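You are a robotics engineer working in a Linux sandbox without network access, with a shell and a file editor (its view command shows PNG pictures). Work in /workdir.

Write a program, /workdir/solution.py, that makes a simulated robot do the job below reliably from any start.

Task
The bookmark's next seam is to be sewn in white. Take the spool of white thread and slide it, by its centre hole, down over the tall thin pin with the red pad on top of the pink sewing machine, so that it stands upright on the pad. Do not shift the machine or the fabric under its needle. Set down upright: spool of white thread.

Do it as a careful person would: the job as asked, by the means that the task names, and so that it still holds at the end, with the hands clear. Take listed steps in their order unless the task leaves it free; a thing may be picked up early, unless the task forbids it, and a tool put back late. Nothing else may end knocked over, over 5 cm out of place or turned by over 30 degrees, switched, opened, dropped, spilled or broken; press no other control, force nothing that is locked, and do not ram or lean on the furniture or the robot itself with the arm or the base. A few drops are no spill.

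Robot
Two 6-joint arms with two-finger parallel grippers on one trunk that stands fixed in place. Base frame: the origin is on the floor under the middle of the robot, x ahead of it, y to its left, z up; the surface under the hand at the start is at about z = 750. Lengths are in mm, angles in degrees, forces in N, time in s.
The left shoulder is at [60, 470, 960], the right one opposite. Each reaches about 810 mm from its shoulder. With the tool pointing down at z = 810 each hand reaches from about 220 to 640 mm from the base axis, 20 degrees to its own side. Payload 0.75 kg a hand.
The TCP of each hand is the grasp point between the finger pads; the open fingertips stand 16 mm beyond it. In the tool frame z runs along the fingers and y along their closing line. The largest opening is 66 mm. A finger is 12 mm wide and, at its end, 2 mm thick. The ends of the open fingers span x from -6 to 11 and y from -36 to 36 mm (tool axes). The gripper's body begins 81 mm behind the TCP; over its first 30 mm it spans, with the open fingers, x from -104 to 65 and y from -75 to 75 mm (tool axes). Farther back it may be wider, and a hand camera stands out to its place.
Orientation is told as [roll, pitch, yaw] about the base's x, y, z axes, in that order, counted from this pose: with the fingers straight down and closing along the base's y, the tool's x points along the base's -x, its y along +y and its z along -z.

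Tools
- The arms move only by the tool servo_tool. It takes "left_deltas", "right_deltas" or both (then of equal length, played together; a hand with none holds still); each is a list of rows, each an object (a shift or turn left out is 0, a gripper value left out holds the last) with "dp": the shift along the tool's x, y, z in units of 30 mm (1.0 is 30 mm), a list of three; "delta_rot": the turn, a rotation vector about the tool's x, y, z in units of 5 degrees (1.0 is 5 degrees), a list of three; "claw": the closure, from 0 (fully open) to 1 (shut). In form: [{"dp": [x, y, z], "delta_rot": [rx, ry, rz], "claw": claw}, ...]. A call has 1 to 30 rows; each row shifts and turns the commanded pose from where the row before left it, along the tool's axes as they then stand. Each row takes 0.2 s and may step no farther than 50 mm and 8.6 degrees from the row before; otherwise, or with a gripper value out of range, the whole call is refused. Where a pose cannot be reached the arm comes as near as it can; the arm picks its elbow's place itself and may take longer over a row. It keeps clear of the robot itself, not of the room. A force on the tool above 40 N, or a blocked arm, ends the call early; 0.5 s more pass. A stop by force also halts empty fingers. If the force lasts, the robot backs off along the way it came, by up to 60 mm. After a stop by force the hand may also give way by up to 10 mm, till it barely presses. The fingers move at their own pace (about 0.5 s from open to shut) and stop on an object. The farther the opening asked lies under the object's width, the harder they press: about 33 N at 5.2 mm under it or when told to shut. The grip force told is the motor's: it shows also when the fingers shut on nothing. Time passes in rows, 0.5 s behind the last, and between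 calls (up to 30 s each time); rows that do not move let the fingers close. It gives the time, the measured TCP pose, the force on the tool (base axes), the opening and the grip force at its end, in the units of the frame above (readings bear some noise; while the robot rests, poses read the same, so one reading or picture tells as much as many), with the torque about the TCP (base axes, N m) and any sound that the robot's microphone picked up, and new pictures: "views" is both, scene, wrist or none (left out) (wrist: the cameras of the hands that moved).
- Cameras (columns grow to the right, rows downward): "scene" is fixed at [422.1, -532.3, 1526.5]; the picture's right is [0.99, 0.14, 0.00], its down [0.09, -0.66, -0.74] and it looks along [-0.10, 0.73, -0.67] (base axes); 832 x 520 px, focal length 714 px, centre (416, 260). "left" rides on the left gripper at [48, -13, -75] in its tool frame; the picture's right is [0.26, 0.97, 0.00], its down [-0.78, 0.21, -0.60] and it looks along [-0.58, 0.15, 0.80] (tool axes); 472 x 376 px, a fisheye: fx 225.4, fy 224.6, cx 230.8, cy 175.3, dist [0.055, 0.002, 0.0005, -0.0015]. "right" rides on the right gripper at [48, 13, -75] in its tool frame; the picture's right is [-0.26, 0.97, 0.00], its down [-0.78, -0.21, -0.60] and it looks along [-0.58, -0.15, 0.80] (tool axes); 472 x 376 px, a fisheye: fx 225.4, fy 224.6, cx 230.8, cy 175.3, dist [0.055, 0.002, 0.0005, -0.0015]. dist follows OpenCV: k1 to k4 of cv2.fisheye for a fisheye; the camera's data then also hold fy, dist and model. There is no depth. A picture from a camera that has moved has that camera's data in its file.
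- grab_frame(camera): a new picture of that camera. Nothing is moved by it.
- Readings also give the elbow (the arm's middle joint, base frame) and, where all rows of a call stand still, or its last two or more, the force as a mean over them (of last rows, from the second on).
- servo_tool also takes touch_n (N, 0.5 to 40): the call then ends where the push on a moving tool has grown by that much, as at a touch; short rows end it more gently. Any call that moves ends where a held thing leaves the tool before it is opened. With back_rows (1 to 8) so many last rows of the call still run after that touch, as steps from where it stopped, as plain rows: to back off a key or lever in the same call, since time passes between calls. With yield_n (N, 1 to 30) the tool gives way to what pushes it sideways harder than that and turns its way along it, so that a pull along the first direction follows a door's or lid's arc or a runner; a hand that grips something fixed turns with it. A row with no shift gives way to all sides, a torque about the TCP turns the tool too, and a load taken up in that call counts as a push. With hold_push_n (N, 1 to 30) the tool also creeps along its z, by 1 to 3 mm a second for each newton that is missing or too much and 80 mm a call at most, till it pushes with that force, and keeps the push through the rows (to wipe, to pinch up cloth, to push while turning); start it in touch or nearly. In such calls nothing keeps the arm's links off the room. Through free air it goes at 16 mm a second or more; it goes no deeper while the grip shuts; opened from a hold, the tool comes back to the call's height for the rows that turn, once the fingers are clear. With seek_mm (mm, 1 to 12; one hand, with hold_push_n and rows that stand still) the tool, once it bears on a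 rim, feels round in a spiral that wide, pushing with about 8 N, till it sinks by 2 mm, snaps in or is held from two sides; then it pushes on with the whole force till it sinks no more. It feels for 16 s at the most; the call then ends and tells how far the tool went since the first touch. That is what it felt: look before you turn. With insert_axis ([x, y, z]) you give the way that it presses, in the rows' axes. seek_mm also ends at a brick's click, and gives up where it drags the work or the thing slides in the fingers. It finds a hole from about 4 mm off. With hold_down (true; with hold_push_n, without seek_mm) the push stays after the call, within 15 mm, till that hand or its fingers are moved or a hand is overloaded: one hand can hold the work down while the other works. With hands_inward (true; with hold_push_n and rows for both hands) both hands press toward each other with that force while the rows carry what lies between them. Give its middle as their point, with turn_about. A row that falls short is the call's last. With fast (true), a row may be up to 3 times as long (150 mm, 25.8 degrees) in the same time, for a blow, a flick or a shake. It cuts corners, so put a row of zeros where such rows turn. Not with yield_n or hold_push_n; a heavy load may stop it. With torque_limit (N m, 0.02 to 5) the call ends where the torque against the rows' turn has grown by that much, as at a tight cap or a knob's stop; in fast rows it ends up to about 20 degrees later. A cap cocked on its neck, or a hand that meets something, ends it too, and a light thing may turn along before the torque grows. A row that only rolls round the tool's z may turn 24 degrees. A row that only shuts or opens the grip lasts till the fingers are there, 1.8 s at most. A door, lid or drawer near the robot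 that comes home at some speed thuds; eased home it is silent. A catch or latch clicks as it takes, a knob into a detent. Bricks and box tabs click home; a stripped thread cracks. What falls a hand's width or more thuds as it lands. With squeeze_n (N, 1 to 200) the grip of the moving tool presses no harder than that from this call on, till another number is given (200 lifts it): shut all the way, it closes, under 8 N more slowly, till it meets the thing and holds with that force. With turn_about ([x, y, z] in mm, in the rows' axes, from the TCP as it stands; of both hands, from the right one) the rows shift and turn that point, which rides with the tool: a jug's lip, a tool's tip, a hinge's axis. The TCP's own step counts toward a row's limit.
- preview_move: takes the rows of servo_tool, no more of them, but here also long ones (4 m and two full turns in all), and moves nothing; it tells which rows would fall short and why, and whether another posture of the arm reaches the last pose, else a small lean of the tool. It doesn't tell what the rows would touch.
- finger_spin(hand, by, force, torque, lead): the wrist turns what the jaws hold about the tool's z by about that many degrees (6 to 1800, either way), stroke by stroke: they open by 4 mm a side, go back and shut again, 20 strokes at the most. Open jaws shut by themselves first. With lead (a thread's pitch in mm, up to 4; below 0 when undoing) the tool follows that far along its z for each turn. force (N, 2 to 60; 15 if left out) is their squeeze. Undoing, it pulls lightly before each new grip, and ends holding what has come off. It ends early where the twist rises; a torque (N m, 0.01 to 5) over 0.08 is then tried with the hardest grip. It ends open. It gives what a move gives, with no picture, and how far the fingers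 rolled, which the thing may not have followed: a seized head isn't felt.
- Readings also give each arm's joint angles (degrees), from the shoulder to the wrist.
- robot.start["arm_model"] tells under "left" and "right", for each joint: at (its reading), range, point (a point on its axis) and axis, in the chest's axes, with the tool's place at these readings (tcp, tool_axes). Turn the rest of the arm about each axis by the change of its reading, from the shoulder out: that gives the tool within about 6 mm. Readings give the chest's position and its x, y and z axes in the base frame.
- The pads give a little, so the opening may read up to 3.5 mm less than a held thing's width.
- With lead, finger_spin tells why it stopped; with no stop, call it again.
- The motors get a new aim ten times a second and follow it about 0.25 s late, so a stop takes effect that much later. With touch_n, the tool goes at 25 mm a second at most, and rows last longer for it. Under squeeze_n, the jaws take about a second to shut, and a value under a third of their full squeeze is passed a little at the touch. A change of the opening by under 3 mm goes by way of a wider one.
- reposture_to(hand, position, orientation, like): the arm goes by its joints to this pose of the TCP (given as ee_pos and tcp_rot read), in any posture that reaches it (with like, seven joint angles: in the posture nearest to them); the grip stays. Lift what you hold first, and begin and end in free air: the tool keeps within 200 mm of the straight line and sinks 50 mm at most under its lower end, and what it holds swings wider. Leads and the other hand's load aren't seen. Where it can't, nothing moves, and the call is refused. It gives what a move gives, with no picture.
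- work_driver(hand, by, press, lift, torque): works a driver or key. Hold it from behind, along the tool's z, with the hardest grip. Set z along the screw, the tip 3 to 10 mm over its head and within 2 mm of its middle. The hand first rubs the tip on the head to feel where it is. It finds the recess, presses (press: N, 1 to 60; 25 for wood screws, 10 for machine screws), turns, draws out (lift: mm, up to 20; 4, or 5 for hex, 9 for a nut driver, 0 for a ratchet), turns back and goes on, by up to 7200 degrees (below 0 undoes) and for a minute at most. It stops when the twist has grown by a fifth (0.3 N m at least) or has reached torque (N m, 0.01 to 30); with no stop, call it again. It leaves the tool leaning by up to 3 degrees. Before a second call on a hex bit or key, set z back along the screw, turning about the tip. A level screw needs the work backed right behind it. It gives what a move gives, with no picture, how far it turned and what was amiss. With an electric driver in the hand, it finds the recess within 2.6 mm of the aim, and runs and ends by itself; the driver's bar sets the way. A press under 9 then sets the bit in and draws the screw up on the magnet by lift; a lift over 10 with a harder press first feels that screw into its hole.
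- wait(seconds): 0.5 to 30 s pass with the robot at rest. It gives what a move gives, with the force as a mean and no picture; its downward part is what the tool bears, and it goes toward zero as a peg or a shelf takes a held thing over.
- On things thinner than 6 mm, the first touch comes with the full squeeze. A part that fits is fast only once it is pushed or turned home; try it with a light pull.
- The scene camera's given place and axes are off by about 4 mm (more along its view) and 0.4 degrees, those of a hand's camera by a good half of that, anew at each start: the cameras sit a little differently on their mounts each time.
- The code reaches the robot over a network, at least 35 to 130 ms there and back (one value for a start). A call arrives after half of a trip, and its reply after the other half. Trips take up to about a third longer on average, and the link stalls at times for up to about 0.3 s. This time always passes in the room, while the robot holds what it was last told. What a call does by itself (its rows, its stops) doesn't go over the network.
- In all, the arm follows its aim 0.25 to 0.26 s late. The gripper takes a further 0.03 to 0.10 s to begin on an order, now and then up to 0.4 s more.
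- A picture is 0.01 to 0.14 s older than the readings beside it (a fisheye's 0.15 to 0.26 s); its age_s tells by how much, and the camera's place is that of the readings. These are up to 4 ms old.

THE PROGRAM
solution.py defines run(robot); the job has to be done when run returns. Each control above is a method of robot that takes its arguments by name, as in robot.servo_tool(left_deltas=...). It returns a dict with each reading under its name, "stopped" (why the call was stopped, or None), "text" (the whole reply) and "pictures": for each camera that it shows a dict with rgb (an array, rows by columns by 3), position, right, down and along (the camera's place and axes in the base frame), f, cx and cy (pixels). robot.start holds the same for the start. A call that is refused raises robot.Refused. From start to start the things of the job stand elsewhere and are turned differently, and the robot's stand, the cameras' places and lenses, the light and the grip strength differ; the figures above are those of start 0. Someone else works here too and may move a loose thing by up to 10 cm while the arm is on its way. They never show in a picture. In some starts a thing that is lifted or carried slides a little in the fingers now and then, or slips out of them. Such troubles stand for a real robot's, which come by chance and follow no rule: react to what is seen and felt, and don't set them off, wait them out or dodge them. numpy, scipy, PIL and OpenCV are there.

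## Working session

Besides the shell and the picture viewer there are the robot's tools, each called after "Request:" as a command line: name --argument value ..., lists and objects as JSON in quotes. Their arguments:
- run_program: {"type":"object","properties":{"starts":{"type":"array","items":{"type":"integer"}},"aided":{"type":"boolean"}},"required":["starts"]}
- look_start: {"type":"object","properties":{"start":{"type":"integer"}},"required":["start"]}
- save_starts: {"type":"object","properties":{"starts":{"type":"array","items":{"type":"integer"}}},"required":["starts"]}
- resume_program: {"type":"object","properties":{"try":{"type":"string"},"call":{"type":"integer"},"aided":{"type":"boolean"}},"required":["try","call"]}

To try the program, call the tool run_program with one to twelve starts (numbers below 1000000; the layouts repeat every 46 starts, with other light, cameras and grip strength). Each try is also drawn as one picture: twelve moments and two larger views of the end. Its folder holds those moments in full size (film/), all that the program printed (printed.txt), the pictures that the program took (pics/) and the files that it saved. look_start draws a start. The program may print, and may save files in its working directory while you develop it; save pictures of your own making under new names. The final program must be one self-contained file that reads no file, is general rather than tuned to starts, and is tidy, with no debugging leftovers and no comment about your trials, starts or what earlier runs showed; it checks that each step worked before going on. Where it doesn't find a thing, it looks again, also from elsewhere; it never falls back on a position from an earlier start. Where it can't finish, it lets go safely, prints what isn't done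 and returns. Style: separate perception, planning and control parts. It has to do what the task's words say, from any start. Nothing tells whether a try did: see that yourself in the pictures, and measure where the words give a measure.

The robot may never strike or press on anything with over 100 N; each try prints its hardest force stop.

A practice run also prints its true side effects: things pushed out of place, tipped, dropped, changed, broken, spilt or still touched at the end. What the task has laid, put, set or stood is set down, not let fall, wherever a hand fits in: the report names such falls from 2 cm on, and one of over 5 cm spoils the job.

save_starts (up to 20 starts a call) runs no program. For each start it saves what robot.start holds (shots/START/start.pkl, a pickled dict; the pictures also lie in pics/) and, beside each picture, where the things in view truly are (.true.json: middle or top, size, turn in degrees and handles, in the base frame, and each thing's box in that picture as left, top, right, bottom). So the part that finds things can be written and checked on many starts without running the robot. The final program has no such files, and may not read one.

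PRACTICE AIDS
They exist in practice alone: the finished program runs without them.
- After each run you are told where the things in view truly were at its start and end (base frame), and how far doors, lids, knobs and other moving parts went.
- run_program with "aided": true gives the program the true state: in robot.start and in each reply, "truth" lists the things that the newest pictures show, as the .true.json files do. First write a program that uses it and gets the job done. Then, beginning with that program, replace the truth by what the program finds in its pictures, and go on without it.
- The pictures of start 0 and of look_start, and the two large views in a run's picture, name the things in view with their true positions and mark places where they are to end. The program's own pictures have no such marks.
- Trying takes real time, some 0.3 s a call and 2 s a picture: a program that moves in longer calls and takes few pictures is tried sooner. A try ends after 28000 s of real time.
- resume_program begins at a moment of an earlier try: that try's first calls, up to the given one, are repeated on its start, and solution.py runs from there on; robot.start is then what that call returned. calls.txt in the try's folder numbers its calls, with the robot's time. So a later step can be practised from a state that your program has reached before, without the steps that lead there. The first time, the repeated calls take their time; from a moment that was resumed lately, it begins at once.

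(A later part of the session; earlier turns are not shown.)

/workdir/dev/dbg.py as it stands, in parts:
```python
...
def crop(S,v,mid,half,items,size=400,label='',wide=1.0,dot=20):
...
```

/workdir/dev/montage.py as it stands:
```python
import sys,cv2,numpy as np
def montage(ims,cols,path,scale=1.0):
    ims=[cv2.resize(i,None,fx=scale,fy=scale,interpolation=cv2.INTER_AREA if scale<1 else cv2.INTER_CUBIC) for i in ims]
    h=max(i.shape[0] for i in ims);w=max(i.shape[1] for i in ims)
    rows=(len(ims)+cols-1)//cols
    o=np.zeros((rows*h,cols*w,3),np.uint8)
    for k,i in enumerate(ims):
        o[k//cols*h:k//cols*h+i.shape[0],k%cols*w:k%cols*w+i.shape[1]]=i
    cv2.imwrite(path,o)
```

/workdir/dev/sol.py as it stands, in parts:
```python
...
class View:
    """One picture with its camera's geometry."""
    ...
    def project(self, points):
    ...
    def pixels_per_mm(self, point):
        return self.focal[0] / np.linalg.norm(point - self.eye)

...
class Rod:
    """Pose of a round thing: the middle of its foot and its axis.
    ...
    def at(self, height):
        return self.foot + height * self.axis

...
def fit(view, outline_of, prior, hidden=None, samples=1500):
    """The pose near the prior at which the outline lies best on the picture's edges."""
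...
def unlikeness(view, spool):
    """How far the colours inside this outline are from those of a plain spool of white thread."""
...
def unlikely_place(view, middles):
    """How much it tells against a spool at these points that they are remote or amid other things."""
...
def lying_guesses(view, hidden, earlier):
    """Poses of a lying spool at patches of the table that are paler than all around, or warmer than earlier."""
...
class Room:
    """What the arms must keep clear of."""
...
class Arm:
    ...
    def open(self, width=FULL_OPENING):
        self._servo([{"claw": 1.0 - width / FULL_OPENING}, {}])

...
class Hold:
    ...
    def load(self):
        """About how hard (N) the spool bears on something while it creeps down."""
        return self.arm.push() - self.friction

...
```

Request:
run_program --starts '[41,461,465,466,467,468]' --aided true

```text
start 41: the program ran to its end; ended at 153 s after 137 calls; force stops 0; side effects: none; picture: runs/021_start41/film.png
truly, at the start (base frame, mm): spool of white thread middle [249.0, 23.0, 771.0], turned -118.0 degrees; spool pin top [522.0, 60.0, 969.0], turned -90.0 degrees; thread tension knob middle [466.0, 100.0, 924.0], turned to 135.0 degrees (shut 0.0, open 270.0); sewing light button middle [485.0, 8.0, 930.0], slid to -0.0 (shut 0.0, open 2.0); spindle cap middle [467.0, 51.0, 925.0], turned -90.0 degrees; top thread bobbin middle [475.0, 51.0, 924.0], turned -90.0 degrees; bobbin winder spindle middle [522.0, 18.0, 974.0], turned to -0.0 degrees (shut 0.0, open 360.0); handwheel middle [516.0, -43.0, 908.0], turned to -0.0 degrees (shut 0.0, open 360.0); start and stop button middle [471.0, 0.0, 854.0], slid to -0.0 (shut 0.0, open 2.0); bobbin cover middle [484.0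, 130.0, 802.0], slid to 0.0 (shut 0.0, open 34.0); presser foot lever middle [558.0, 127.0, 859.0], turned to -0.0 degrees (shut 0.0, open 75.0); sewing machine middle [514.0, 79.0, 879.0], turned -90.0 degrees; presser foot middle [525.0, 129.0, 820.0], slid to 0.5 (shut 0.0, open 7.0); dotted fabric piece middle [511.0, 164.0, 802.0], its own corners [[467.0, 205.0, 795.0], [467.0, 123.0, 804.0], [555.0, 123.0, 804.0], [554.0, 204.0, 790.0]], 96% lying open; floral fabric piece middle [512.0, 165.0, 800.0], its own corners [[468.0, 204.0, 788.0], [468.0, 124.0, 803.0], [556.0, 124.0, 803.0], [556.0, 205.0, 789.0]], 98% lying open; lint brush middle [441.0, -116.0, 754.0], turned -82.0 degrees
truly, at the end (base frame, mm): spool of white thread middle [523.0, 59.0, 990.0], turned 92.0 degrees; spool pin top [523.0, 60.0, 969.0], turned -91.0 degrees; thread take-up lever middle [490.0, 118.0, 942.0], turned to 0.2 degrees (shut 0.0, open 60.0); thread tension knob middle [467.0, 101.0, 924.0], turned to 135.0 degrees (shut 0.0, open 270.0); spindle cap middle [467.0, 52.0, 925.0], turned -91.0 degrees; top thread bobbin middle [476.0, 51.0, 924.0], turned -91.0 degrees; checked cotton middle [545.0, -425.0, 764.0], its own corners [[462.0, -322.0, 768.0], [459.0, -516.0, 763.0], [616.0, -523.0, 763.0], [619.0, -329.0, 764.0]], 100% lying open; dotted fabric piece middle [512.0, 165.0, 802.0], its own corners [[468.0, 205.0, 793.0], [468.0, 123.0, 804.0], [556.0, 123.0, 804.0], [556.0, 204.0, 790.0]], 98% lying open; floral fabric piece middle [513.0, 165.0, 800.0], its own corners [[469.0, 204.0, 788.0], [469.0, 124.0, 803.0], [557.0, 124.0, 803.0], [557.0, 205.0, 788.0]], 98% lying open; presser foot lever middle [560.0, 127.0, 859.0], turned to -0.0 degrees (shut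 0.0, open 75.0); wool pressing mat middle [540.0, -420.0, 756.0], turned -90.0 degrees; bobbin winder spindle middle [522.0, 18.0, 974.0], turned to 0.0 degrees (shut 0.0, open 360.0); bobbin cover middle [486.0, 130.0, 802.0], slid to 0.0 (shut 0.0, open 34.0); handwheel middle [515.0, -43.0, 908.0], turned to 0.0 degrees (shut 0.0, open 360.0); presser foot middle [527.0, 129.0, 820.0], slid to 0.5 (shut 0.0, open 7.0); sewing light button middle [485.0, 9.0, 930.0], slid to -0.0 (shut 0.0, open 2.0)
truly, parts that move: thread tension knob turns from 0 (shut) to 270 (open) degrees: 135 at the start, 135 to 135 on the way, 135 at the end; sewing light button slides from 0 (shut) to 2 (open) mm: -0 at the start, -0 to -0 on the way, -0 at the end; bobbin winder spindle turns from 0 (shut) to 360 (open) degrees: -0 at the start, -0 to -0 on the way, 0 at the end; handwheel turns from 0 (shut) to 360 (open) degrees: -0 at the start, -0 to -0 on the way, 0 at the end; start and stop button slides from 0 (shut) to 2 (open) mm: -0 at the start, -0 to -0 on the way, -0 at the end; bobbin cover slides from 0 (shut) to 34 (open) mm: 0 at the start, 0 to 0 on the way, 0 at the end; presser foot lever turns from 0 (shut) to 75 (open) degrees: -0 at the start, -0 to -0 on the way, -0 at the end; presser foot slides from 0 (shut) to 7 (open) mm: 0.5 at the start, 0.5 to 0.5 on the way, 0.5 at the end
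Trying again: test drop
Done: the spool of white thread stands on the pad, over the pin.

start 461: the program ran to its end; ended at 211 s after 187 calls; force stops 0; side effects: none; picture: runs/021_start461/film.png
truly, at the start (base frame, mm): spool of white thread middle [264.0, -126.0, 771.0], turned 179.0 degrees; spool pin top [522.0, 60.0, 969.0], turned -90.0 degrees; spindle cap middle [467.0, 51.0, 925.0], turned -90.0 degrees; thread tension knob middle [466.0, 100.0, 924.0], turned to 135.0 degrees (shut 0.0, open 270.0); top thread bobbin middle [475.0, 51.0, 924.0], turned -90.0 degrees; sewing light button middle [485.0, 8.0, 930.0], slid to -0.0 (shut 0.0, open 2.0); bobbin winder spindle middle [522.0, 18.0, 974.0], turned to -0.0 degrees (shut 0.0, open 360.0); handwheel middle [516.0, -43.0, 908.0], turned to -0.0 degrees (shut 0.0, open 360.0); start and stop button middle [471.0, 0.0, 854.0], slid to -0.0 (shut 0.0, open 2.0); sewing machine middle [514.0, 79.0, 879.0], turned -90.0 degrees; bobbin cover middle [484.0, 130.0, 802.0], slid to 0.0 (shut 0.0, open 34.0); lint brush middle [441.0, -116.0, 754.0], turned -82.0 degrees; presser foot lever middle [558.0, 127.0, 859.0], turned to -0.0 degrees (shut 0.0, open 75.0); presser foot middle [525.0, 129.0, 820.0], slid to 0.5 (shut 0.0, open 7.0); dotted fabric piece middle [511.0, 164.0, 802.0], its own corners [[467.0, 205.0, 795.0], [467.0, 123.0, 804.0], [555.0, 123.0, 804.0], [554.0, 204.0, 790.0]], 96% lying open; floral fabric piece middle [512.0, 165.0, 800.0], its own corners [[468.0, 204.0, 788.0], [468.0, 124.0, 803.0], [556.0, 124.0, 803.0], [556.0, 205.0, 789.0]], 98% lying open
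truly, at the end (base frame, mm): spool of white thread middle [522.0, 60.0, 990.0], turned -23.0 degrees; spool pin top [522.0, 60.0, 969.0], turned -90.0 degrees; thread take-up lever middle [488.0, 117.0, 942.0], turned to 0.1 degrees (shut 0.0, open 60.0); thread tension knob middle [466.0, 100.0, 924.0], turned to 135.0 degrees (shut 0.0, open 270.0); spindle cap middle [467.0, 51.0, 925.0], turned -90.0 degrees; top thread bobbin middle [475.0, 51.0, 924.0], turned -90.0 degrees; dotted fabric piece middle [511.0, 164.0, 802.0], its own corners [[467.0, 205.0, 794.0], [467.0, 123.0, 804.0], [555.0, 123.0, 804.0], [554.0, 204.0, 790.0]], 97% lying open; floral fabric piece middle [512.0, 165.0, 800.0], its own corners [[468.0, 204.0, 788.0], [468.0, 124.0, 803.0], [556.0, 124.0, 803.0], [556.0, 204.0, 788.0]], 98% lying open; presser foot lever middle [558.0, 128.0, 859.0], turned to -0.0 degrees (shut 0.0, open 75.0); bobbin winder spindle middle [522.0, 18.0, 974.0], turned to -0.0 degrees (shut 0.0, open 360.0); checked cotton middle [545.0, -425.0, 764.0], its own corners [[462.0, -322.0, 768.0], [459.0, -516.0, 763.0], [616.0, -523.0, 763.0], [619.0, -329.0, 764.0]], 100% lying open; wool pressing mat middle [540.0, -420.0, 756.0], turned -90.0 degrees; bobbin cover middle [485.0, 130.0, 802.0], slid to 0.0 (shut 0.0, open 34.0); presser foot middle [525.0, 129.0, 820.0], slid to 0.5 (shut 0.0, open 7.0); sewing light button middle [485.0, 8.0, 930.0], slid to -0.0 (shut 0.0, open 2.0); handwheel middle [516.0, -43.0, 908.0], turned to -0.0 degrees (shut 0.0, open 360.0)
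truly, parts that move: thread tension knob turns from 0 (shut) to 270 (open) degrees: 135 at the start, 135 to 135 on the way, 135 at the end; sewing light button slides from 0 (shut) to 2 (open) mm: -0 at the start, -0 to -0 on the way, -0 at the end; bobbin winder spindle turns from 0 (shut) to 360 (open) degrees: -0 at the start, -0 to -0 on the way, -0 at the end; handwheel turns from 0 (shut) to 360 (open) degrees: -0 at the start, -0 to -0 on the way, -0 at the end; start and stop button slides from 0 (shut) to 2 (open) mm: -0 at the start, -0 to -0 on the way, -0 at the end; bobbin cover slides from 0 (shut) to 34 (open) mm: 0 at the start, 0 to 0 on the way, 0 at the end; presser foot lever turns from 0 (shut) to 75 (open) degrees: -0 at the start, -0 to -0 on the way, -0 at the end; presser foot slides from 0 (shut) to 7 (open) mm: 0.5 at the start, 0.5 to 0.5 on the way, 0.5 at the end
Trying again: test drop
Done: the spool of white thread stands on the pad, over the pin.

start 465: the program ran to its end; ended at 711 s after 417 calls; force stops 0; side effects: none; picture: runs/021_start465/film.png
truly, at the start (base frame, mm): spool of white thread middle [392.0, -92.0, 771.0], turned 54.0 degrees; spool pin top [522.0, 10.0, 969.0], turned -90.0 degrees; thread tension knob middle [466.0, 50.0, 924.0], turned to 135.0 degrees (shut 0.0, open 270.0); spindle cap middle [467.0, 1.0, 925.0], turned -90.0 degrees; top thread bobbin middle [475.0, 1.0, 924.0], turned -90.0 degrees; bobbin winder spindle middle [522.0, -32.0, 974.0], turned to -0.0 degrees (shut 0.0, open 360.0); handwheel middle [516.0, -93.0, 908.0], turned to -0.0 degrees (shut 0.0, open 360.0); bobbin cover middle [485.0, 80.0, 802.0], slid to 0.0 (shut 0.0, open 34.0);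 sewing machine middle [514.0, 29.0, 879.0], turned -90.0 degrees; presser foot lever middle [558.0, 77.0, 859.0], turned to -0.0 degrees (shut 0.0, open 75.0); lint brush middle [441.0, -166.0, 754.0], turned -82.0 degrees; presser foot middle [525.0, 79.0, 820.0], slid to 0.5 (shut 0.0, open 7.0); dotted fabric piece middle [511.0, 114.0, 802.0], its own corners [[467.0, 155.0, 795.0], [467.0, 73.0, 804.0], [555.0, 73.0, 804.0], [555.0, 154.0, 790.0]], 96% lying open
truly, at the end (base frame, mm): spool of white thread middle [522.0, 10.0, 990.0], turned 174.0 degrees; spool pin top [522.0, 10.0, 969.0], turned -90.0 degrees; thread take-up lever middle [488.0, 67.0, 942.0], turned to 0.2 degrees (shut 0.0, open 60.0); handwheel middle [516.0, -93.0, 908.0], turned to 0.0 degrees (shut 0.0, open 360.0); thread tension knob middle [466.0, 50.0, 924.0], turned to 135.0 degrees (shut 0.0, open 270.0); sewing light button middle [485.0, -42.0, 930.0], slid to -0.0 (shut 0.0, open 2.0); speed switch middle [478.0, -51.0, 905.0], slid to 0.0 (shut 0.0, open 10.0); bobbin winder spindle middle [522.0, -32.0, 974.0], turned to 0.0 degrees (shut 0.0, open 360.0); checked cotton middle [545.0, -475.0, 764.0], its own corners [[462.0, -372.0, 768.0], [459.0, -566.0, 763.0], [616.0, -573.0, 763.0], [619.0, -379.0, 764.0]], 100% lying open; lint brush middle [441.0, -166.0, 754.0], turned -82.0 degrees; wool pressing mat middle [540.0, -470.0, 756.0], turned -90.0 degrees; needle bar middle [520.0, 79.0, 854.0], slid to 0.3 (shut 0.0, open 15.0); pin dish middle [580.0, 380.0, 756.0], turned -90.0 degrees; spindle cap middle [467.0, 1.0, 925.0], turned -90.0 degrees; start and stop button middle [471.0, -50.0, 854.0], slid to -0.0 (shut 0.0, open 2.0); yellow-headed pin middle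 [508.0, 119.0, 805.0], turned -89.0 degrees
truly, parts that move: thread tension knob turns from 0 (shut) to 270 (open) degrees: 135 at the start, 135 to 135 on the way, 135 at the end; bobbin winder spindle turns from 0 (shut) to 360 (open) degrees: -0 at the start, -0 to -0 on the way, 0 at the end; handwheel turns from 0 (shut) to 360 (open) degrees: -0 at the start, -0 to -0 on the way, 0 at the end; bobbin cover slides from 0 (shut) to 34 (open) mm: 0 at the start, 0 to 0 on the way, 0 at the end; presser foot lever turns from 0 (shut) to 75 (open) degrees: -0 at the start, -0 to -0 on the way, -0 at the end; presser foot slides from 0 (shut) to 7 (open) mm: 0.5 at the start, 0.5 to 0.5 on the way, 0.5 at the end; start and stop button slides from 0 (shut) to 2 (open) mm: -0 at the start, -0 to -0 on the way, -0 at the end; speed switch slides from 0 (shut) to 10 (open) mm: 0 at the start, 0 to 0 on the way, 0 at the end
Trying again: test drop
Trying again: the spool is no longer where it was
Trying again: the spool is no longer where it was
Trying again: the spool is no longer where it was
Trying again: the spool is no longer where it was
Trying again: the spool is no longer where it was
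Trying again: the spool is no longer where it was
Done: the spool of white thread stands on the pad, over the pin.

start 466: the program ran to its end; ended at 301 s after 214 calls; force stops 6, the hardest at 40 N; side effects: top bobbin was pushed out of place; yellow pin was pushed out of place; sewing machine was pushed out of place; floral piece was pushed out of place; dotted piece was pushed out of place; light button was changed; picture: runs/021_start466/film.png
truly, at the start (base frame, mm): spool of white thread middle [335.0, -17.0, 771.0], turned -21.0 degrees; spool pin top [472.0, 60.0, 969.0], turned -90.0 degrees; thread tension knob middle [416.0, 100.0, 924.0], turned to 135.0 degrees (shut 0.0, open 270.0); spindle cap middle [417.0, 51.0, 925.0], turned -90.0 degrees; top thread bobbin middle [425.0, 51.0, 924.0], turned -90.0 degrees; bobbin winder spindle middle [472.0, 18.0, 974.0], turned to -0.0 degrees (shut 0.0, open 360.0); sewing light button middle [435.0, 8.0, 930.0], slid to -0.0 (shut 0.0, open 2.0); speed switch middle [428.0, -1.0, 905.0], slid to 0.0 (shut 0.0, open 10.0); handwheel middle [466.0, -43.0, 908.0], turned to -0.0 degrees (shut 0.0, open 360.0); start and stop button middle [421.0, 0.0, 854.0], slid to -0.0 (shut 0.0, open 2.0); sewing machine middle [464.0, 79.0, 879.0], turned -90.0 degrees; presser foot lever middle [508.0, 127.0, 859.0], turned to -0.0 degrees (shut 0.0, open 75.0); bobbin cover middle [435.0, 130.0, 802.0], slid to 0.0 (shut 0.0, open 34.0); presser foot middle [475.0, 129.0, 820.0], slid to 0.5 (shut 0.0, open 7.0); dotted fabric piece middle [461.0, 164.0, 802.0], its own corners [[417.0, 205.0, 795.0], [417.0, 123.0, 804.0], [505.0, 123.0, 804.0], [505.0, 204.0, 790.0]], 96% lying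 open; floral fabric piece middle [462.0, 165.0, 800.0], its own corners [[418.0, 204.0, 788.0], [418.0, 124.0, 803.0], [506.0, 124.0, 803.0], [506.0, 204.0, 789.0]], 98% lying open
truly, at the end (base frame, mm): spool of white thread middle [443.0, -4.0, 990.0], turned -118.0 degrees; spool pin top [443.0, -4.0, 969.0], turned -58.0 degrees; thread take-up lever middle [384.0, 27.0, 942.0], turned to 0.2 degrees (shut 0.0, open 60.0); sewing light button middle [438.0, -68.0, 930.0], slid to -0.0 (shut 0.0, open 2.0); speed switch middle [443.0, -88.0, 905.0], slid to 10.0 (shut 0.0, open 10.0); presser foot lever middle [438.0, 72.0, 859.0], turned to -0.0 degrees (shut 0.0, open 75.0); spindle cap middle [400.0, -41.0, 925.0], turned 121.0 degrees; needle bar middle [405.0, 53.0, 854.0], slid to 0.1 (shut 0.0, open 15.0); thread tension knob middle [374.0, 0.0, 924.0], turned to 270.0 degrees (shut 0.0, open 270.0); pin dish middle [530.0, 430.0, 756.0], turned -90.0 degrees; bobbin winder spindle middle [465.0, -40.0, 974.0], turned to 0.0 degrees (shut 0.0, open 360.0); handwheel middle [491.0, -95.0, 908.0], turned to 0.0 degrees (shut 0.0, open 360.0); top thread bobbin middle [408.0, -37.0, 924.0], turned 122.0 degrees; checked cotton middle [495.0, -425.0, 764.0], its own corners [[412.0, -322.0, 768.0], [409.0, -516.0, 763.0], [566.0, -523.0, 763.0], [569.0, -329.0, 764.0]], 100% lying open; wool pressing mat middle [490.0, -420.0, 756.0], turned -90.0 degrees; floral fabric piece middle [379.0, 78.0, 800.0], its own corners [[321.0, 82.0, 786.0], [372.0, 20.0, 803.0], [437.0, 69.0, 803.0], [392.0, 133.0, 784.0]], 95% lying open
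truly, parts that move: thread tension knob turns from 0 (shut) to 270 (open) degrees: 135 at the start, -0 to 270 on the way, 270 at the end; bobbin winder spindle turns from 0 (shut) to 360 (open) degrees: -0 at the start, -0 to -0 on the way, 0 at the end; sewing light button slides from 0 (shut) to 2 (open) mm: -0 at the start, -0 to -0 on the way, -0 at the end; speed switch slides from 0 (shut) to 10 (open) mm: 0 at the start, 0 to 10 on the way, 10 at the end; handwheel turns from 0 (shut) to 360 (open) degrees: -0 at the start, -0 to -0 on the way, 0 at the end; start and stop button slides from 0 (shut) to 2 (open) mm: -0 at the start, -0 to -0 on the way, -0 at the end; presser foot lever turns from 0 (shut) to 75 (open) degrees: -0 at the start, -0 to -0 on the way, -0 at the end; bobbin cover slides from 0 (shut) to 34 (open) mm: 0 at the start, 0 to 3 on the way, 2.9 at the end
Trying again: the spool is no longer where it was
Trying again: test drop
Trying again: stopped in row 7 (left hand): the force on the tool passed its limit at 40 N (the readings are from after the stop); the commanded pose is now the measured one
Trying again: stopped in row 12 (left hand): the force on the tool passed its limit at 40 N (the readings are from after the stop); the commanded pose is now the measured one
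Trying again: stopped (left hand): the force on the tool passed its limit at 40 N (the readings are from after the stop); the commanded pose is now the measured one
Trying again: stopped (left hand): the force on the tool passed its limit at 40 N (the readings are from after the stop); the commanded pose is now the measured one
Trying again: the hand did not reach the spool
Trying again: stopped in row 5 (left hand): the force on the tool passed its limit at 40 N (the readings are from after the stop); the commanded pose is now the measured one
Trying again: stopped in row 5 (left hand): the force on the tool passed its limit at 40 N (the readings are from after the stop); the commanded pose is now the measured one
Done: the spool of white thread stands on the pad, over the pin.

start 467: the program ran to its end; ended at 195 s after 153 calls; force stops 0; side effects: none; picture: runs/021_start467/film.png
truly, at the start (base frame, mm): spool of white thread middle [394.0, -201.0, 771.0], turned 166.0 degrees; spool pin top [522.0, 10.0, 969.0], turned -90.0 degrees; thread tension knob middle [466.0, 50.0, 924.0], turned to 135.0 degrees (shut 0.0, open 270.0); spindle cap middle [467.0, 1.0, 925.0], turned -90.0 degrees; top thread bobbin middle [475.0, 1.0, 924.0], turned -90.0 degrees; sewing light button middle [485.0, -42.0, 930.0], slid to -0.0 (shut 0.0, open 2.0); bobbin winder spindle middle [522.0, -32.0, 974.0], turned to -0.0 degrees (shut 0.0, open 360.0); handwheel middle [516.0, -93.0, 908.0], turned to -0.0 degrees (shut 0.0, open 360.0); start and stop button middle [471.0, -50.0, 854.0], slid to -0.0 (shut 0.0, open 2.0); needle bar middle [520.0, 79.0, 854.0], slid to 0.1 (shut 0.0, open 15.0); sewing machine middle [514.0, 29.0, 879.0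], turned -90.0 degrees; bobbin cover middle [485.0, 80.0, 802.0], slid to 0.0 (shut 0.0, open 34.0); presser foot middle [525.0, 79.0, 820.0], slid to 0.5 (shut 0.0, open 7.0); lint brush middle [441.0, -166.0, 754.0], turned -82.0 degrees; dotted fabric piece middle [511.0, 114.0, 802.0], its own corners [[467.0, 155.0, 795.0], [467.0, 73.0, 804.0], [555.0, 73.0, 804.0], [555.0, 154.0, 790.0]], 96% lying open; fabric offcut middle [625.0, -252.0, 750.0], its own corners [[598.0, -230.0, 750.0], [611.0, -279.0, 750.0], [651.0, -275.0, 750.0], [639.0, -226.0, 750.0]], 100% lying open
truly, at the end (base frame, mm): spool of white thread middle [522.0, 9.0, 990.0], turned 95.0 degrees; spool pin top [522.0, 10.0, 969.0], turned -90.0 degrees; thread take-up lever middle [489.0, 67.0, 941.0], turned to 0.3 degrees (shut 0.0, open 60.0); handwheel middle [516.0, -93.0, 908.0], turned to -0.0 degrees (shut 0.0, open 360.0); thread tension knob middle [467.0, 50.0, 924.0], turned to 135.0 degrees (shut 0.0, open 270.0); sewing light button middle [485.0, -42.0, 930.0], slid to -0.0 (shut 0.0, open 2.0); speed switch middle [478.0, -51.0, 905.0], slid to 0.0 (shut 0.0, open 10.0); bobbin winder spindle middle [522.0, -32.0, 974.0], turned to -0.0 degrees (shut 0.0, open 360.0); checked cotton middle [545.0, -475.0, 764.0], its own corners [[462.0, -372.0, 768.0], [459.0, -566.0, 763.0], [616.0, -573.0, 763.0], [619.0, -379.0, 764.0]], 100% lying open; wool pressing mat middle [540.0, -470.0, 756.0], turned -90.0 degrees; lint brush middle [441.0, -166.0, 754.0], turned -82.0 degrees; needle bar middle [521.0, 78.0, 854.0], slid to 0.2 (shut 0.0, open 15.0); pin dish middle [580.0, 380.0, 756.0], turned -90.0 degrees; spindle cap middle [467.0, 1.0, 925.0], turned -90.0 degrees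; start and stop button middle [471.0, -50.0, 854.0], slid to -0.0 (shut 0.0, open 2.0); top thread bobbin middle [475.0, 1.0, 924.0], turned -90.0 degrees
truly, parts that move: thread tension knob turns from 0 (shut) to 270 (open) degrees: 135 at the start, 135 to 135 on the way, 135 at the end; sewing light button slides from 0 (shut) to 2 (open) mm: -0 at the start, -0 to -0 on the way, -0 at the end; bobbin winder spindle turns from 0 (shut) to 360 (open) degrees: -0 at the start, -0 to -0 on the way, -0 at the end; handwheel turns from 0 (shut) to 360 (open) degrees: -0 at the start, -0 to -0 on the way, -0 at the end; start and stop button slides from 0 (shut) to 2 (open) mm: -0 at the start, -0 to -0 on the way, -0 at the end; needle bar slides from 0 (shut) to 15 (open) mm: 0.1 at the start, -0.1 to 0.6 on the way, 0.2 at the end; bobbin cover slides from 0 (shut) to 34 (open) mm: 0 at the start, 0 to 0 on the way, 0 at the end; presser foot slides from 0 (shut) to 7 (open) mm: 0.5 at the start, 0.5 to 0.6 on the way, 0.5 at the end
Trying again: the spool is no longer where it was
Trying again: test drop
Done: the spool of white thread stands on the pad, over the pin.

start 468: the program ran to its end; ended at 177 s after 148 calls; force stops 0; side effects: none; picture: runs/021_start468/film.png
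truly, at the start (base frame, mm): spool of white thread middle [288.0, -108.0, 771.0], turned -180.0 degrees; spool pin top [472.0, 60.0, 969.0], turned -90.0 degrees; spindle cap middle [417.0, 51.0, 925.0], turned -90.0 degrees; thread tension knob middle [416.0, 100.0, 924.0], turned to 135.0 degrees (shut 0.0, open 270.0); top thread bobbin middle [425.0, 51.0, 924.0], turned -90.0 degrees; bobbin winder spindle middle [472.0, 18.0, 974.0], turned to -0.0 degrees (shut 0.0, open 360.0); sewing light button middle [435.0, 8.0, 930.0], slid to -0.0 (shut 0.0, open 2.0); start and stop button middle [421.0, 0.0, 854.0], slid to -0.0 (shut 0.0, open 2.0); sewing machine middle [464.0, 79.0, 879.0], turned -90.0 degrees; bobbin cover middle [434.0, 130.0, 802.0], slid to 0.0 (shut 0.0, open 34.0); presser foot middle [475.0, 129.0, 820.0], slid to 0.5 (shut 0.0, open 7.0); lint brush middle [391.0, -116.0, 754.0], turned -82.0 degrees; dotted fabric piece middle [461.0, 164.0, 802.0], its own corners [[417.0, 205.0, 795.0], [417.0, 123.0, 804.0], [505.0, 123.0, 804.0], [504.0, 204.0, 790.0]], 96% lying open; floral fabric piece middle [462.0, 165.0, 800.0], its own corners [[418.0, 204.0, 788.0], [418.0, 124.0, 803.0], [506.0, 124.0, 803.0], [506.0, 205.0, 789.0]], 98% lying open; fabric offcut middle [575.0, -202.0, 750.0], its own corners [[548.0, -180.0, 750.0], [561.0, -229.0, 750.0], [601.0, -225.0, 750.0], [589.0, -176.0, 750.0]], 100% lying open
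truly, at the end (base frame, mm): spool of white thread middle [471.0, 60.0, 990.0], turned 98.0 degrees; spool pin top [472.0, 60.0, 969.0], turned -90.0 degrees; thread take-up lever middle [438.0, 117.0, 942.0], turned to 0.2 degrees (shut 0.0, open 60.0); thread tension knob middle [416.0, 100.0, 924.0], turned to 135.0 degrees (shut 0.0, open 270.0); spindle cap middle [417.0, 51.0, 925.0], turned -90.0 degrees; top thread bobbin middle [425.0, 51.0, 924.0], turned -90.0 degrees; needle bar middle [470.0, 129.0, 854.0], slid to 0.3 (shut 0.0, open 15.0); yellow-headed pin middle [458.0, 170.0, 805.0], turned -89.0 degrees; checked cotton middle [495.0, -425.0, 764.0], its own corners [[412.0, -322.0, 768.0], [409.0, -516.0, 763.0], [566.0, -523.0, 763.0], [569.0, -329.0, 764.0]], 100% lying open; dotted fabric piece middle [461.0, 164.0, 802.0], its own corners [[417.0, 205.0, 794.0], [417.0, 123.0, 804.0], [505.0, 123.0, 804.0], [504.0, 204.0, 790.0]], 97% lying open; floral fabric piece middle [462.0, 165.0, 800.0], its own corners [[418.0, 204.0, 788.0], [418.0, 124.0, 803.0], [506.0, 124.0, 803.0], [506.0, 205.0, 788.0]], 98% lying open; wool pressing mat middle [490.0, -420.0, 756.0], turned -90.0 degrees; bobbin winder spindle middle [472.0, 18.0, 974.0], turned to -0.0 degrees (shut 0.0, open 360.0); presser foot middle [475.0, 129.0, 820.0], slid to 0.5 (shut 0.0, open 7.0); bobbin cover middle [435.0, 130.0, 802.0], slid to 0.0 (shut 0.0, open 34.0); handwheel middle [466.0, -43.0, 908.0], turned to -0.0 degrees (shut 0.0, open 360.0)
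truly, parts that move: thread tension knob turns from 0 (shut) to 270 (open) degrees: 135 at the start, 135 to 135 on the way, 135 at the end; bobbin winder spindle turns from 0 (shut) to 360 (open) degrees: -0 at the start, -0 to -0 on the way, -0 at the end; sewing light button slides from 0 (shut) to 2 (open) mm: -0 at the start, -0 to -0 on the way, -0 at the end; start and stop button slides from 0 (shut) to 2 (open) mm: -0 at the start, -0 to -0 on the way, -0 at the end; bobbin cover slides from 0 (shut) to 34 (open) mm: 0 at the start, 0 to 0 on the way, 0 at the end; presser foot slides from 0 (shut) to 7 (open) mm: 0.5 at the start, 0.5 to 0.5 on the way, 0.5 at the end; handwheel turns from 0 (shut) to 360 (open) degrees: -0 at the start, -0 to -0 on the way, -0 at the end; speed switch slides from 0 (shut) to 10 (open) mm: 0 at the start, 0 to 0 on the way, 0 at the end
Trying again: the spool is no longer where it was
Trying again: test drop
Done: the spool of white thread stands on the pad, over the pin.
```

```bash
cd /workdir && awk '/DROPPED/{f=1} f' runs/021_start466/out.txt | sed -e 's/ sd\[[^]]*\]//' -e 's/  */ /g' -e 's/np.float64//' | cut -c1-200 | head -64; echo; grep -e room -e search -e grasp -e look -e near -e SETB runs/021_start465/out.txt | grep -v 'spool=None' | sed -e 's/ sd\[[^]]*\]//' -e 's/  */ /g' -e 's/np.float64//' | cut -c1-170 | head -50
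```

```text
[43|59] DROPPED
[43|59] SETBACK test drop
MACHINE ([465.0, 76.0, 894.0], -82.0, 9)
[45|62] arm left p[365.5 59. 808. ] q[-53.6 49.8 60.5 0.7 80.3 14.7] err[-0.17 6.81 0.37 -0.49 0.39 0.77] F[10.5, -16.8, -26.0] w65.6 
MACHINE ([461.0, 82.0, 900.0], -83.0, 13)
[47|64] arm left p[357. 71.6 818.1] q[-53.6 49.6 59.5 0.7 86.4 15.5] err[-33.85 77.14 -45.87 0.69 6.74 15.58] F[4.0, -6.9, -0.9] w65.8 stopped in row 7 (left hand): the force on the tool passed its li
[47|64] SETBACK stopped in row 7 (left hand): the force on the tool passed its limit at 40 N (the readings are from after the stop); the commanded pose is now the measured one
MACHINE ([459.0, 83.0, 912.0], -84.0, 17)
[49|67] arm left p[351.3 76.7 834.7] q[-53.6 49.5 57. 0.3 92.4 16.4] err[-0.02 6.02 1.51 -0.36 -1.16 0.9 ] F[3.7, -3.6, -1.8] w65.6 stopped in row 12 (left hand): the force on the tool passed its limi
[49|67] SETBACK stopped in row 12 (left hand): the force on the tool passed its limit at 40 N (the readings are from after the stop); the commanded pose is now the measured one
MACHINE ([459.0, 83.0, 912.0], -84.0, 18)
MACHINE ([458.0, 84.0, 933.0], -84.0, 21)
[51|70] arm left p[347.3 80.4 858.7] q[-53.6 49.5 53.2 -0. 99.5 16.7] err[-0.02 5.6 1.04 -0.23 -0.39 0.33] F[15.9, -21.0, -26.1] w65.8 
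MACHINE ([461.0, 81.0, 923.0], -79.0, 21)
[52|71] arm left p[343.5 84.6 856.8] q[-53.6 49.5 54. -0.2 100.2 17.3] err[ 0. 33.21 -13.25 -0.2 -18.45 0.6 ] F[-14.3, 19.7, -7.0] w65.8 stopped (left hand): the force on the tool passed its limit at 
[52|71] SETBACK stopped (left hand): the force on the tool passed its limit at 40 N (the readings are from after the stop); the commanded pose is now the measured one
MACHINE ([461.0, 80.0, 922.0], -79.0, 21)
MACHINE ([462.0, 79.0, 952.0], -79.0, 23)
[54|74] arm left p[342.9 83.7 889.1] q[-53.6 49.5 48.1 -0.5 107.7 17.6] err[-0. 4.96 0.61 -0.29 -0.89 0.33] F[14.4, -19.4, -22.5] w65.8 
MACHINE ([459.0, 97.0, 887.0], -64.0, 24)
[55|75] arm left p[340.6 85.8 887. ] q[-53.6 49.5 48.8 -0.5 107.7 17.4] err[ 0. 44.75 -35.2 0.03 -8.85 -0.12] F[-10.8, 13.3, -3.5] w66.0 stopped (left hand): the force on the tool passed its limit at 
[55|75] SETBACK stopped (left hand): the force on the tool passed its limit at 40 N (the readings are from after the stop); the commanded pose is now the measured one
MACHINE ([429.0, 90.0, 882.0], -72.0, 5)
[57|78] arm left p[340.3 83.5 951.3] q[-53.7 47.3 40.2 -0.8 117.1 17.6] err[-0.03 1.47 0.14 -0.24 -0.44 0.4 ] F[-1.8, 1.4, -8.7] w65.6 
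MACHINE ([418.0, 84.0, 879.0], -73.0, 0)
[58|81] arm left p[ 335.1 369.5 1114.4] q[-20.1 -24. 105.3 -0. 80. 0.3] err[-0.1 1.23 -0.16 0. 0.23 0.3 ] F[9.5, -4.6, 7.8] w66.0 
[59|81] on pad [464.29 68.33 970.26] lean[0.01 0.26] spool.q=0.02 miss=0.39 red=-0.05
[60|81] score score=0.43
[60|81] score [353.39 19.09 758.41] lean[-16.99 54.44] score=0.63
[60|81] search [353.39 19.09 758.41] lean[-16.99 54.44] spool.q=0.58
[60|81] grasp [353.39 19.09 758.41] lean[-16.99 54.44] grasp=Grasp(hand='left', lean=-40.0, azimuth=(107.32741054066211), opening=38.0, roll=-25.0)
[61|86] arm left p[ 334.4 370. 1113.1] q[-20. -24.2 105.7 -0. 79.9 0.2] err[-0. 1.03 0.24 0. 0.13 0.2 ] F[7.2, -6.0, 3.4] w37.8 
[63|92] arm left p[ 287.6 237.2 1218. ] q[ -57.2 -44.2 128.9 -124. -23.1 4.8] err[ 0.07 1.03 -0.17 0.23 0. 0.34] F[8.3, -6.9, 4.8] w37.8 
[65|99] arm left p[283.9 102.4 871.1] q[-64.8 9.3 133.3 -59.5 -15.4 -98.7] err[-0.09 -0. 0.75 -0.32 -0.06 0.4 ] F[-7.1, 9.1, 3.9] w37.8 
[67|100] arm left p[283.8 102.1 870.6] q[-64.8 9.5 133.2 -59.3 -15.4 -98.9] err[-0.09 0.2 0.65 -0.12 -0.06 0.2 ] F[-6.4, 8.3, 3.9] w37.8 
[68|100] score [376.81 15.13 746.68] lean[-17.85 54.39] score=0.65
[68|100] look [376.81 15.13 746.68] lean[-17.85 54.39] spool.q=0.68 TRUE ([359.0, 28.0, 763.0], 90)
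[70|106] arm left p[329.2 72.9 823.4] q[ -61. 23.5 123.2 -46.4 -17.3 -111.1] err[-0.07 0.24 0.73 0.45 0.2 -0.17] F[-5.7, 10.2, 5.8] w37.8 
[71|106] near [370.85 16.96 757.2 ] lean[-16.97 54.72] spool.q=0.60 miss=[ 29.63 -32.53 -56.04] TRUE ([359.0, 28.0, 763.0], 90)
[73|108] arm left p[340.7 57.2 801.6] q[ -60.2 29.1 118.5 -41.5 -16.9 -115.1] err[-0.07 0.12 0.75 0.21 0.5 -0.17] F[-6.0, 7.9, 6.5] w37.8 
[74|108] near [368.92 16.95 762.63] lean[-16.77 54.78] spool.q=0.59 miss=[ 16.3 -16.8 -28.92] TRUE ([359.0, 28.0, 763.0], 90)
[76|110] arm left p[355.1 38. 776.4] q[ -59.6 35.7 112.3 -38.5 -17. -117.2] err[-0.32 0.02 0.71 0.3 0.2 -0.28] F[-8.6, 11.0, 9.4] w37.6 
[77|110] near [369.18 16.74 763.31] lean[-17.23 54.64] spool.q=0.45 miss=[ 1.94 2.12 -3.39] TRUE ([359.0, 28.0, 763.0], 90)
[79|111] arm left p[354.6 37. 774.4] q[ -59.6 36. 112.2 -37.3 -16.8 -117.8] err[-0.41 0.09 0.62 0.83 -0.08 -0.53] F[-10.5, 8.9, 7.8] w37.6 
[80|111] near [368.94 17.08 763.47] lean[-17.04 54.7 ] spool.q=0.43 miss=[ 2.3 3.48 -1.62] TRUE ([359.0, 28.0, 763.0], 90)
[82|113] arm left p[354.5 37.4 773.9] q[ -59.6 36.1 112.3 -37.1 -16.9 -117.4] err[-0.48 0.2 -0.02 0.69 0.16 0.22] F[-2.5, -0.1, 5.5] w37.4 
[83|113] near [370.77 15.63 759.38] lean[-16.9 54.73] spool.q=0.48 miss=[ 4.29 1.65 -5.41] TRUE ([359.0, 28.0, 763.0], 90)
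[83|113] SETBACK the hand did not reach the spool
MACHINE ([417.0, 93.0, 881.0], -76.0, 3)
[85|117] arm left p[352.3 40.3 817. ] q[ -58.4 28.6 113.5 -45.9 -9.5 -105.2] err[-0.05 3.22 0.17 1.4 -0.06 -1.62] F[8.2, -12.5, -16.5] w37.8 
MACHINE ([416.0, 93.0, 881.0], -76.0, 3)
MACHINE ([403.0, 93.0, 879.0], -76.0, 0)
[87|124] arm left p[ 374.5 282.7 1119. ] q[-32.1 -16.5 100.8 2.6 67.2 -49.7] err[-0.11 1.72 -0.27 -0.14 0.04 -0.16] F[10.8, -8.3, 5.1] w37.8 
[89|126] arm left p[ 329.9 371. 1126.8] q[-19.8 -26.1 105.1 -0.5 80.1 0.7] err[ 0.13 1.44 -0.22 -0.15 0.21 0.43] F[9.5, -5.2, 4.9] w37.8 
[90|126] on pad [463.99 68.02 969.85] lean[-0.1 -0.12] spool.q=0.02 miss=0.38 red=-0.05
[91|126] score score=0.43
[91|126] score [324.43 10.43 758.81] lean[-17.15 54.37] score=0.78
[91|126] search [324.43 10.43 758.81] lean[-17.15 54.37] spool.q=0.64
[91|126] grasp [324.43 10.43 758.81] lean[-17.15 54.37] grasp=Grasp(hand='left', lean=-40.0, azimuth=(107.5088184328168), opening=66.0, roll=0.0)
[92|131] arm left p[ 329.4 371.2 1126.5] q[-19.8 -26.2 105.1 -0.5 80.1 0.7] err[ 0.13 1.34 -0.22 -0.15 0.21 0.43] F[0.3, -0.4, -0.4] w66.0 
[94|138] arm left p[287.1 74. 975.2] q[ -50.8 1.2 117.2 -48.2 30. -117.6] err[ 0.3 0.01 -0.22 0.76 0.56 -0.48] F[2.4, -0.4, 6.8] w66.0 
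[96|140] arm left p[295.1 105.7 869.7] q[-50.9 9.9 128.1 -74.9 14.2 -88.6] err[ 0.3 0.05 -0.05 -0.5 0.19 0.86] F[2.6, -1.5, 4.3] w66.0 
[97|140] score [341.13 4.11 760.17] lean[-16.61 54.83] score=0.59
[97|140] look [341.13 4.11 760.17] lean[-16.61 54.83] spool.q=0.63 TRUE ([331.0, 20.0, 763.0], 90)

[0|0] room [517.4 7.05 964.8 ] lean[0.11 0.24] pin.q=0.72 heading=90.78
[3|4] room [517.37 7. 964.72] lean[0.1 0.24] pin.q=0.72 heading=90.78
[5|4] search [388.08 -93.82 750.05] lean[-0. -0.13] spool.q=0.73
[5|4] grasp [388.08 -93.82 750.05] lean[-0. -0.13] grasp=Grasp(hand='right', lean=55.0, azimuth=(48.89199947351547), opening=66.0, roll=0.0)
[9|13] look [ 400.52 -109.84 747.23] lean[ 2.84 -6.45] spool.q=0.55 TRUE ([392.0, -92.0, 771.0], 0)
[12|16] near [ 406.05 -106.52 748.64] lean[ 2.42 -6.73] spool.q=0.59 miss=[ 40.05 43.32 -50.76] TRUE ([392.0, -92.0, 771.0], 0)
[15|18] near [ 405.92 -105.84 749.66] lean[ 3.78 -5.06] spool.q=0.55 miss=[ 19.13 23.96 -24.79] TRUE ([392.0, -92.0, 771.0], 0)
[18|21] near [ 404.85 -105.09 749.32] lean[ 5.12 -4.02] spool.q=0.59 miss=[0.07 2.38 2.16] TRUE ([392.0, -92.0, 771.0], 0)
[21|22] near [ 404.11 -104.87 750.06] lean[ 5.18 -3.88] spool.q=0.62 miss=[-0.64 -0.64 -1.71] TRUE ([392.0, -92.0, 771.0], 0)
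[29|33] SETBACK test drop
[39|49] search [ 411.06 -159.78 756.17] lean[-10.51 56.31] spool.q=0.58
[39|49] grasp [ 411.06 -159.78 756.17] lean[-10.51 56.31] grasp=Grasp(hand='right', lean=-40.0, azimuth=(280.57244402340115), opening=66.0, roll=0.0)
[45|62] look [ 419.76 -132.13 777.8 ] lean[-1.57 56.76] spool.q=0.46 TRUE ([406.0, -108.0, 763.0], 90)
[48|68] near [412.46 -83.26 777.55] lean[ 1.45 -57.14] spool.q=0.56 miss=[ -8.18 53.22 -68.17] TRUE ([406.0, -108.0, 763.0], 90)
[51|70] near [ 440.92 -102.36 766.87] lean[ 3.12 -57.02] spool.q=0.14 miss=[ 28.34 3.27 -43.87] TRUE ([399.0, -175.0, 763.0], 90)
[51|70] SETBACK the spool is no longer where it was
[82|138] search [ 375.88 -201.49 742.92] lean[27.94 49.94] spool.q=0.68
[82|138] grasp [ 375.88 -201.49 742.92] lean[27.94 49.94] grasp=Grasp(hand='right', lean=-40.0, azimuth=(240.7748036590066), opening=66.0, roll=0.0)
[88|149] SETBACK the spool is no longer where it was
[118|215] search [ 440.16 -422.11 783.62] lean[ 8.38 56.68] spool.q=0.67
[118|215] grasp [ 440.16 -422.11 783.62] lean[ 8.38 56.68] grasp=Grasp(hand='right', lean=-48.0, azimuth=(81.59168704624187), opening=66.0, roll=0.0)
[122|222] look [ 456.91 -459.08 777.66] lean[ 4.04 56.88] spool.q=0.48 TRUE ([399.0, -175.0, 763.0], 90)
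[125|228] near [ 464.8 -481.58 767.11] lean[ 0.22 56.99] spool.q=0.43 miss=[ 4. -73.72 -58.32] TRUE ([399.0, -175.0, 763.0], 90)
[128|231] near [ 468.84 -487.55 765.78] lean[ 1.02 57.17] spool.q=0.32 miss=[ 1. -33.31 -31.94] TRUE ([399.0, -175.0, 763.0], 90)
[128|231] SETBACK the spool is no longer where it was
[159|297] search [ 375.41 -202.22 742.57] lean[28.36 49.68] spool.q=0.57
[159|297] grasp [ 375.41 -202.22 742.57] lean[28.36 49.68] grasp=Grasp(hand='right', lean=-40.0, azimuth=(240.2803090825241), opening=66.0, roll=0.0)
[165|308] SETBACK the spool is no longer where it was
[195|374] search [ 470.59 -370.5 791.62] lean[ 55.52 -13.47] spool.q=0.63
[195|374] grasp [ 470.59 -370.5 791.62] lean[ 55.52 -13.47] grasp=Grasp(hand='right', lean=-48.0, azimuth=(166.36021675059712), opening=66.0, roll=0.0)
[199|384] SETBACK the spool is no longer where it was
[230|456] search [ 557.4 -302.26 753.51] lean[17.47 51.73] spool.q=0.59
[230|456] grasp [ 557.4 -302.26 753.51] lean[17.47 51.73] grasp=Grasp(hand='right', lean=-40.0, azimuth=(251.33715188363402), opening=66.0, roll=0.0)
[236|470] SETBACK the spool is no longer where it was
[267|540] search [ 371.71 -201.5 749.81] lean[29.7 48.46] spool.q=0.62
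[267|540] grasp [ 371.71 -201.5 749.81] lean[29.7 48.46] grasp=Grasp(hand='right', lean=15.0, azimuth=(58.49438770481548), opening=66.0, roll=0.0)
[271|546] look [ 389.74 -192.92 757.42] lean[27.81 49.99] spool.q=0.55 TRUE ([399.0, -175.0, 763.0], 90)
[274|551] near [ 389.11 -192.53 760.56] lean[27.45 50.04] spool.q=0.50 miss=[ 8.67 15.37 -76.23] TRUE ([399.0, -175.0, 763.0], 90)
[277|554] near [ 389.45 -196.29 765.58] lean[27.15 50.46] spool.q=0.61 miss=[ 4.37 3.61 -30.5 ] TRUE ([399.0, -175.0, 763.0], 90)
[280|556] near [ 392.1 -196.93 765.75] lean[27.1 50.48] spool.q=0.63 miss=[ 2.4 -1.63 -0.08] TRUE ([399.0, -175.0, 763.0], 90)
[283|557] near [ 391.21 -197.58 765.63] lean[27.27 50.39] spool.q=0.58 miss=[ 0.99 -1.71 -0.25] TRUE ([399.0, -175.0, 763.0], 90)
[324|609] search [333.34 -70.83 762.1 ] lean[-26.2 50.66] spool.q=0.78
[324|609] grasp [333.34 -70.83 762.1 ] lean[-26.2 50.66] grasp=Grasp(hand='right', lean=-32.0, azimuth=(297.34934172053175), opening=66.0, roll=0.0)
[328|618] look [336.01 -62.5 776.54] lean[-15.61 55.12] spool.q=0.50 TRUE ([329.0, -49.0, 763.0], 90)
[331|623] near [324.69 -25.61 774.99] lean[ 15.57 -55.1 ] spool.q=0.58 miss=[-10.05 33.19 -70.41] TRUE ([329.0, -49.0, 763.0], 90)
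[334|625] near [327.38 -27.42 773.68] lean[ 15.06 -55.18] spool.q=0.63 miss=[ -2.99 16.83 -36.32] TRUE ([329.0, -49.0, 763.0], 90)
[337|627] near [328.93 -29.16 772.29] lean[ 15.29 -55.1 ] spool.q=0.62 miss=[ 2.27 -0.06 -2.43] TRUE ([329.0, -49.0, 763.0], 90)
[340|629] near [329.74 -29.1 772.4 ] lean[ 15.36 -55.05] spool.q=0.62 miss=[-0.89 0.81 0.08] TRUE ([329.0, -49.0, 763.0], 90)
```

View /workdir/runs/021_start466/film.png

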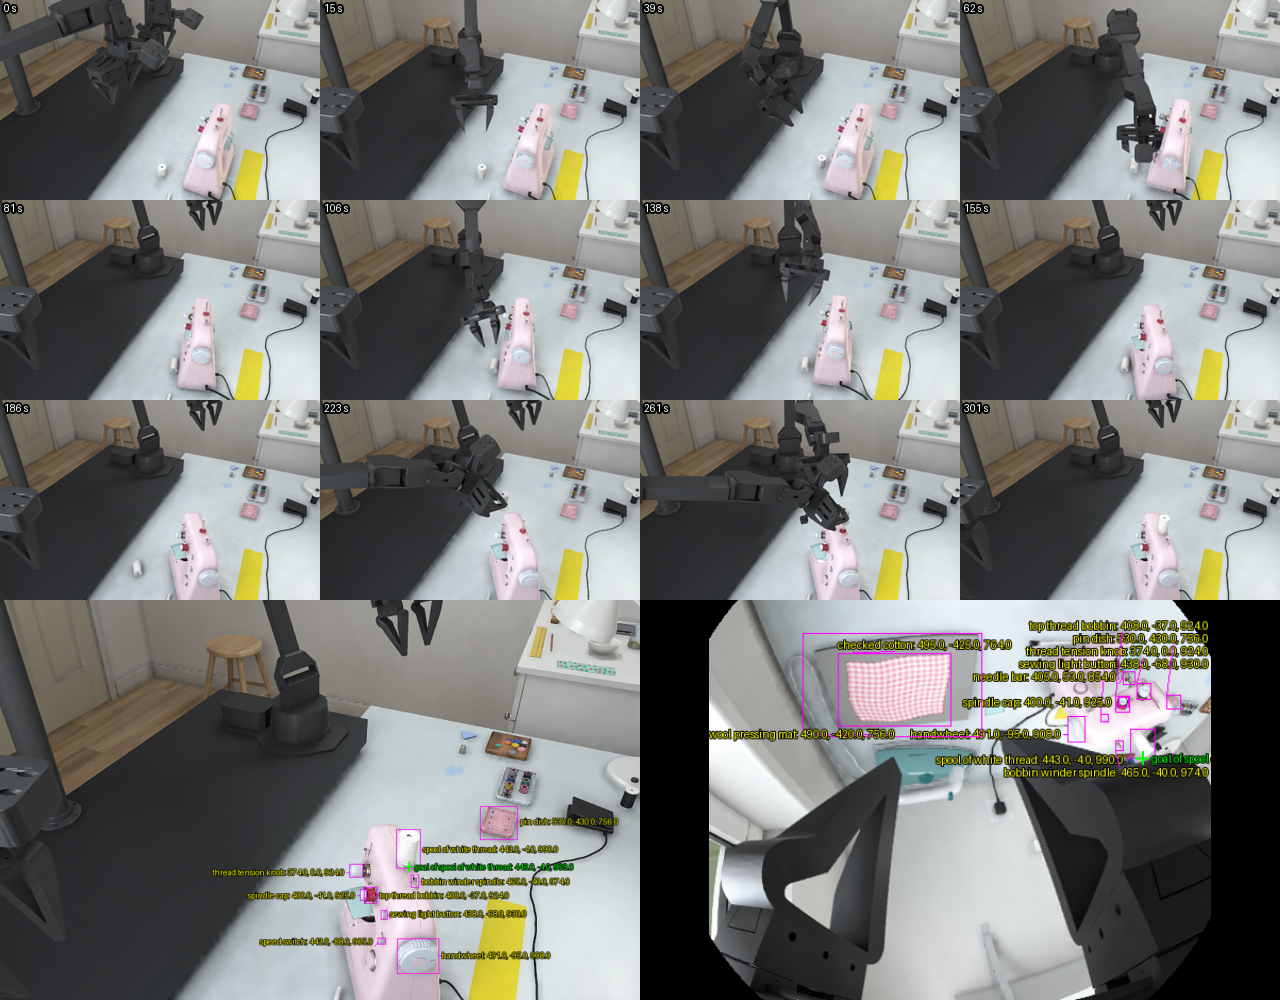

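```bash
cd /workdir && grep -B3 -e 'search \[' runs/021_start465/out.txt | grep -e 'score \[' | sed -e 's/ sd\[[^]]*\]//' -e 's/  */ /g' | cut -c1-120; cat > dev/y6.py <<'E'
import sys;sys.path.insert(0,'/workdir/dev')
from dbg import *
S=load();S.note=lambda *a,**k:None
from sol import *
L=pickle.load(open(f'/workdir/runs/021_start465/log.pkl','rb'))['log']
rooms=[e for e in L if e['tag']=='room'];room=Room(rooms[-1]['rod'][0],90);first=View(rooms[1]['pic'])
ims=[];ns=0
for e in L:
    if e['tag'] in('search','look') and e['call']>30:
        v=View(e['pic']);T=np.array(e['truth'][0])
        if v.dist is None and e['rod'] is None:
            if e['call'] in(34,35,36) or 51<e['call']<60:
                ims.append(crop(S,v,v.project(T),60*v.pixels_per_mm(T),[],260,label=f"{e['call']} scene miss"))
                G=list(lying_guesses(v,room.hides,first))
                for g in G:
                    if np.linalg.norm(g.at(21)-T)<30:
                        s=fit(v,spool_outline,g,samples=600);print(e['call'],g.at(21)-T,round(g.quality,2),s.at(21)-T,round(s.quality,2),round(unlikeness(v,s),2),unlikely_place(v,s.at(21)[None]))
            continue
        if e['rod'] is None and e['tag']=='search': continue
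        if e['rod'] is None: ims.append(crop(S,v,v.project(T),60*v.pixels_per_mm(T),[],260,label=f"{e['call']} look miss"));continue
        r=Rod(*e['rod'][:2])
        ims.append(crop(S,v,v.project(r.at(21)),60*v.pixels_per_mm(r.at(21)),[(spool_outline,r)],260,label=f"{e['call']} {e['tag']}"))
while len(ims)%5: ims.append(ims[0]*0)
cv2.imwrite('view/y6.png',np.vstack([np.hstack(ims[i:i+5]) for i in range(0,len(ims),5)]))
E
python dev/y6.py
```

```text
[5|4] score [388.08 -93.82 750.05] lean[-0. -0.13] score=0.83
[39|49] score [ 411.06 -159.78 756.17] lean[-10.51 56.31] score=0.53
[82|138] score [ 375.88 -201.49 742.92] lean[27.94 49.94] score=0.63
[118|215] score [ 440.16 -422.11 783.62] lean[ 8.38 56.68] score=0.52
[159|297] score [ 375.41 -202.22 742.57] lean[28.36 49.68] score=0.53
[195|374] score [ 470.59 -370.5 791.62] lean[ 55.52 -13.47] score=0.49
[230|456] score [ 557.4 -302.26 753.51] lean[17.47 51.73] score=0.48
[267|540] score [ 371.71 -201.5 749.81] lean[29.7 48.46] score=0.58
[324|609] score [333.34 -70.83 762.1 ] lean[-26.2 50.66] score=0.92
```

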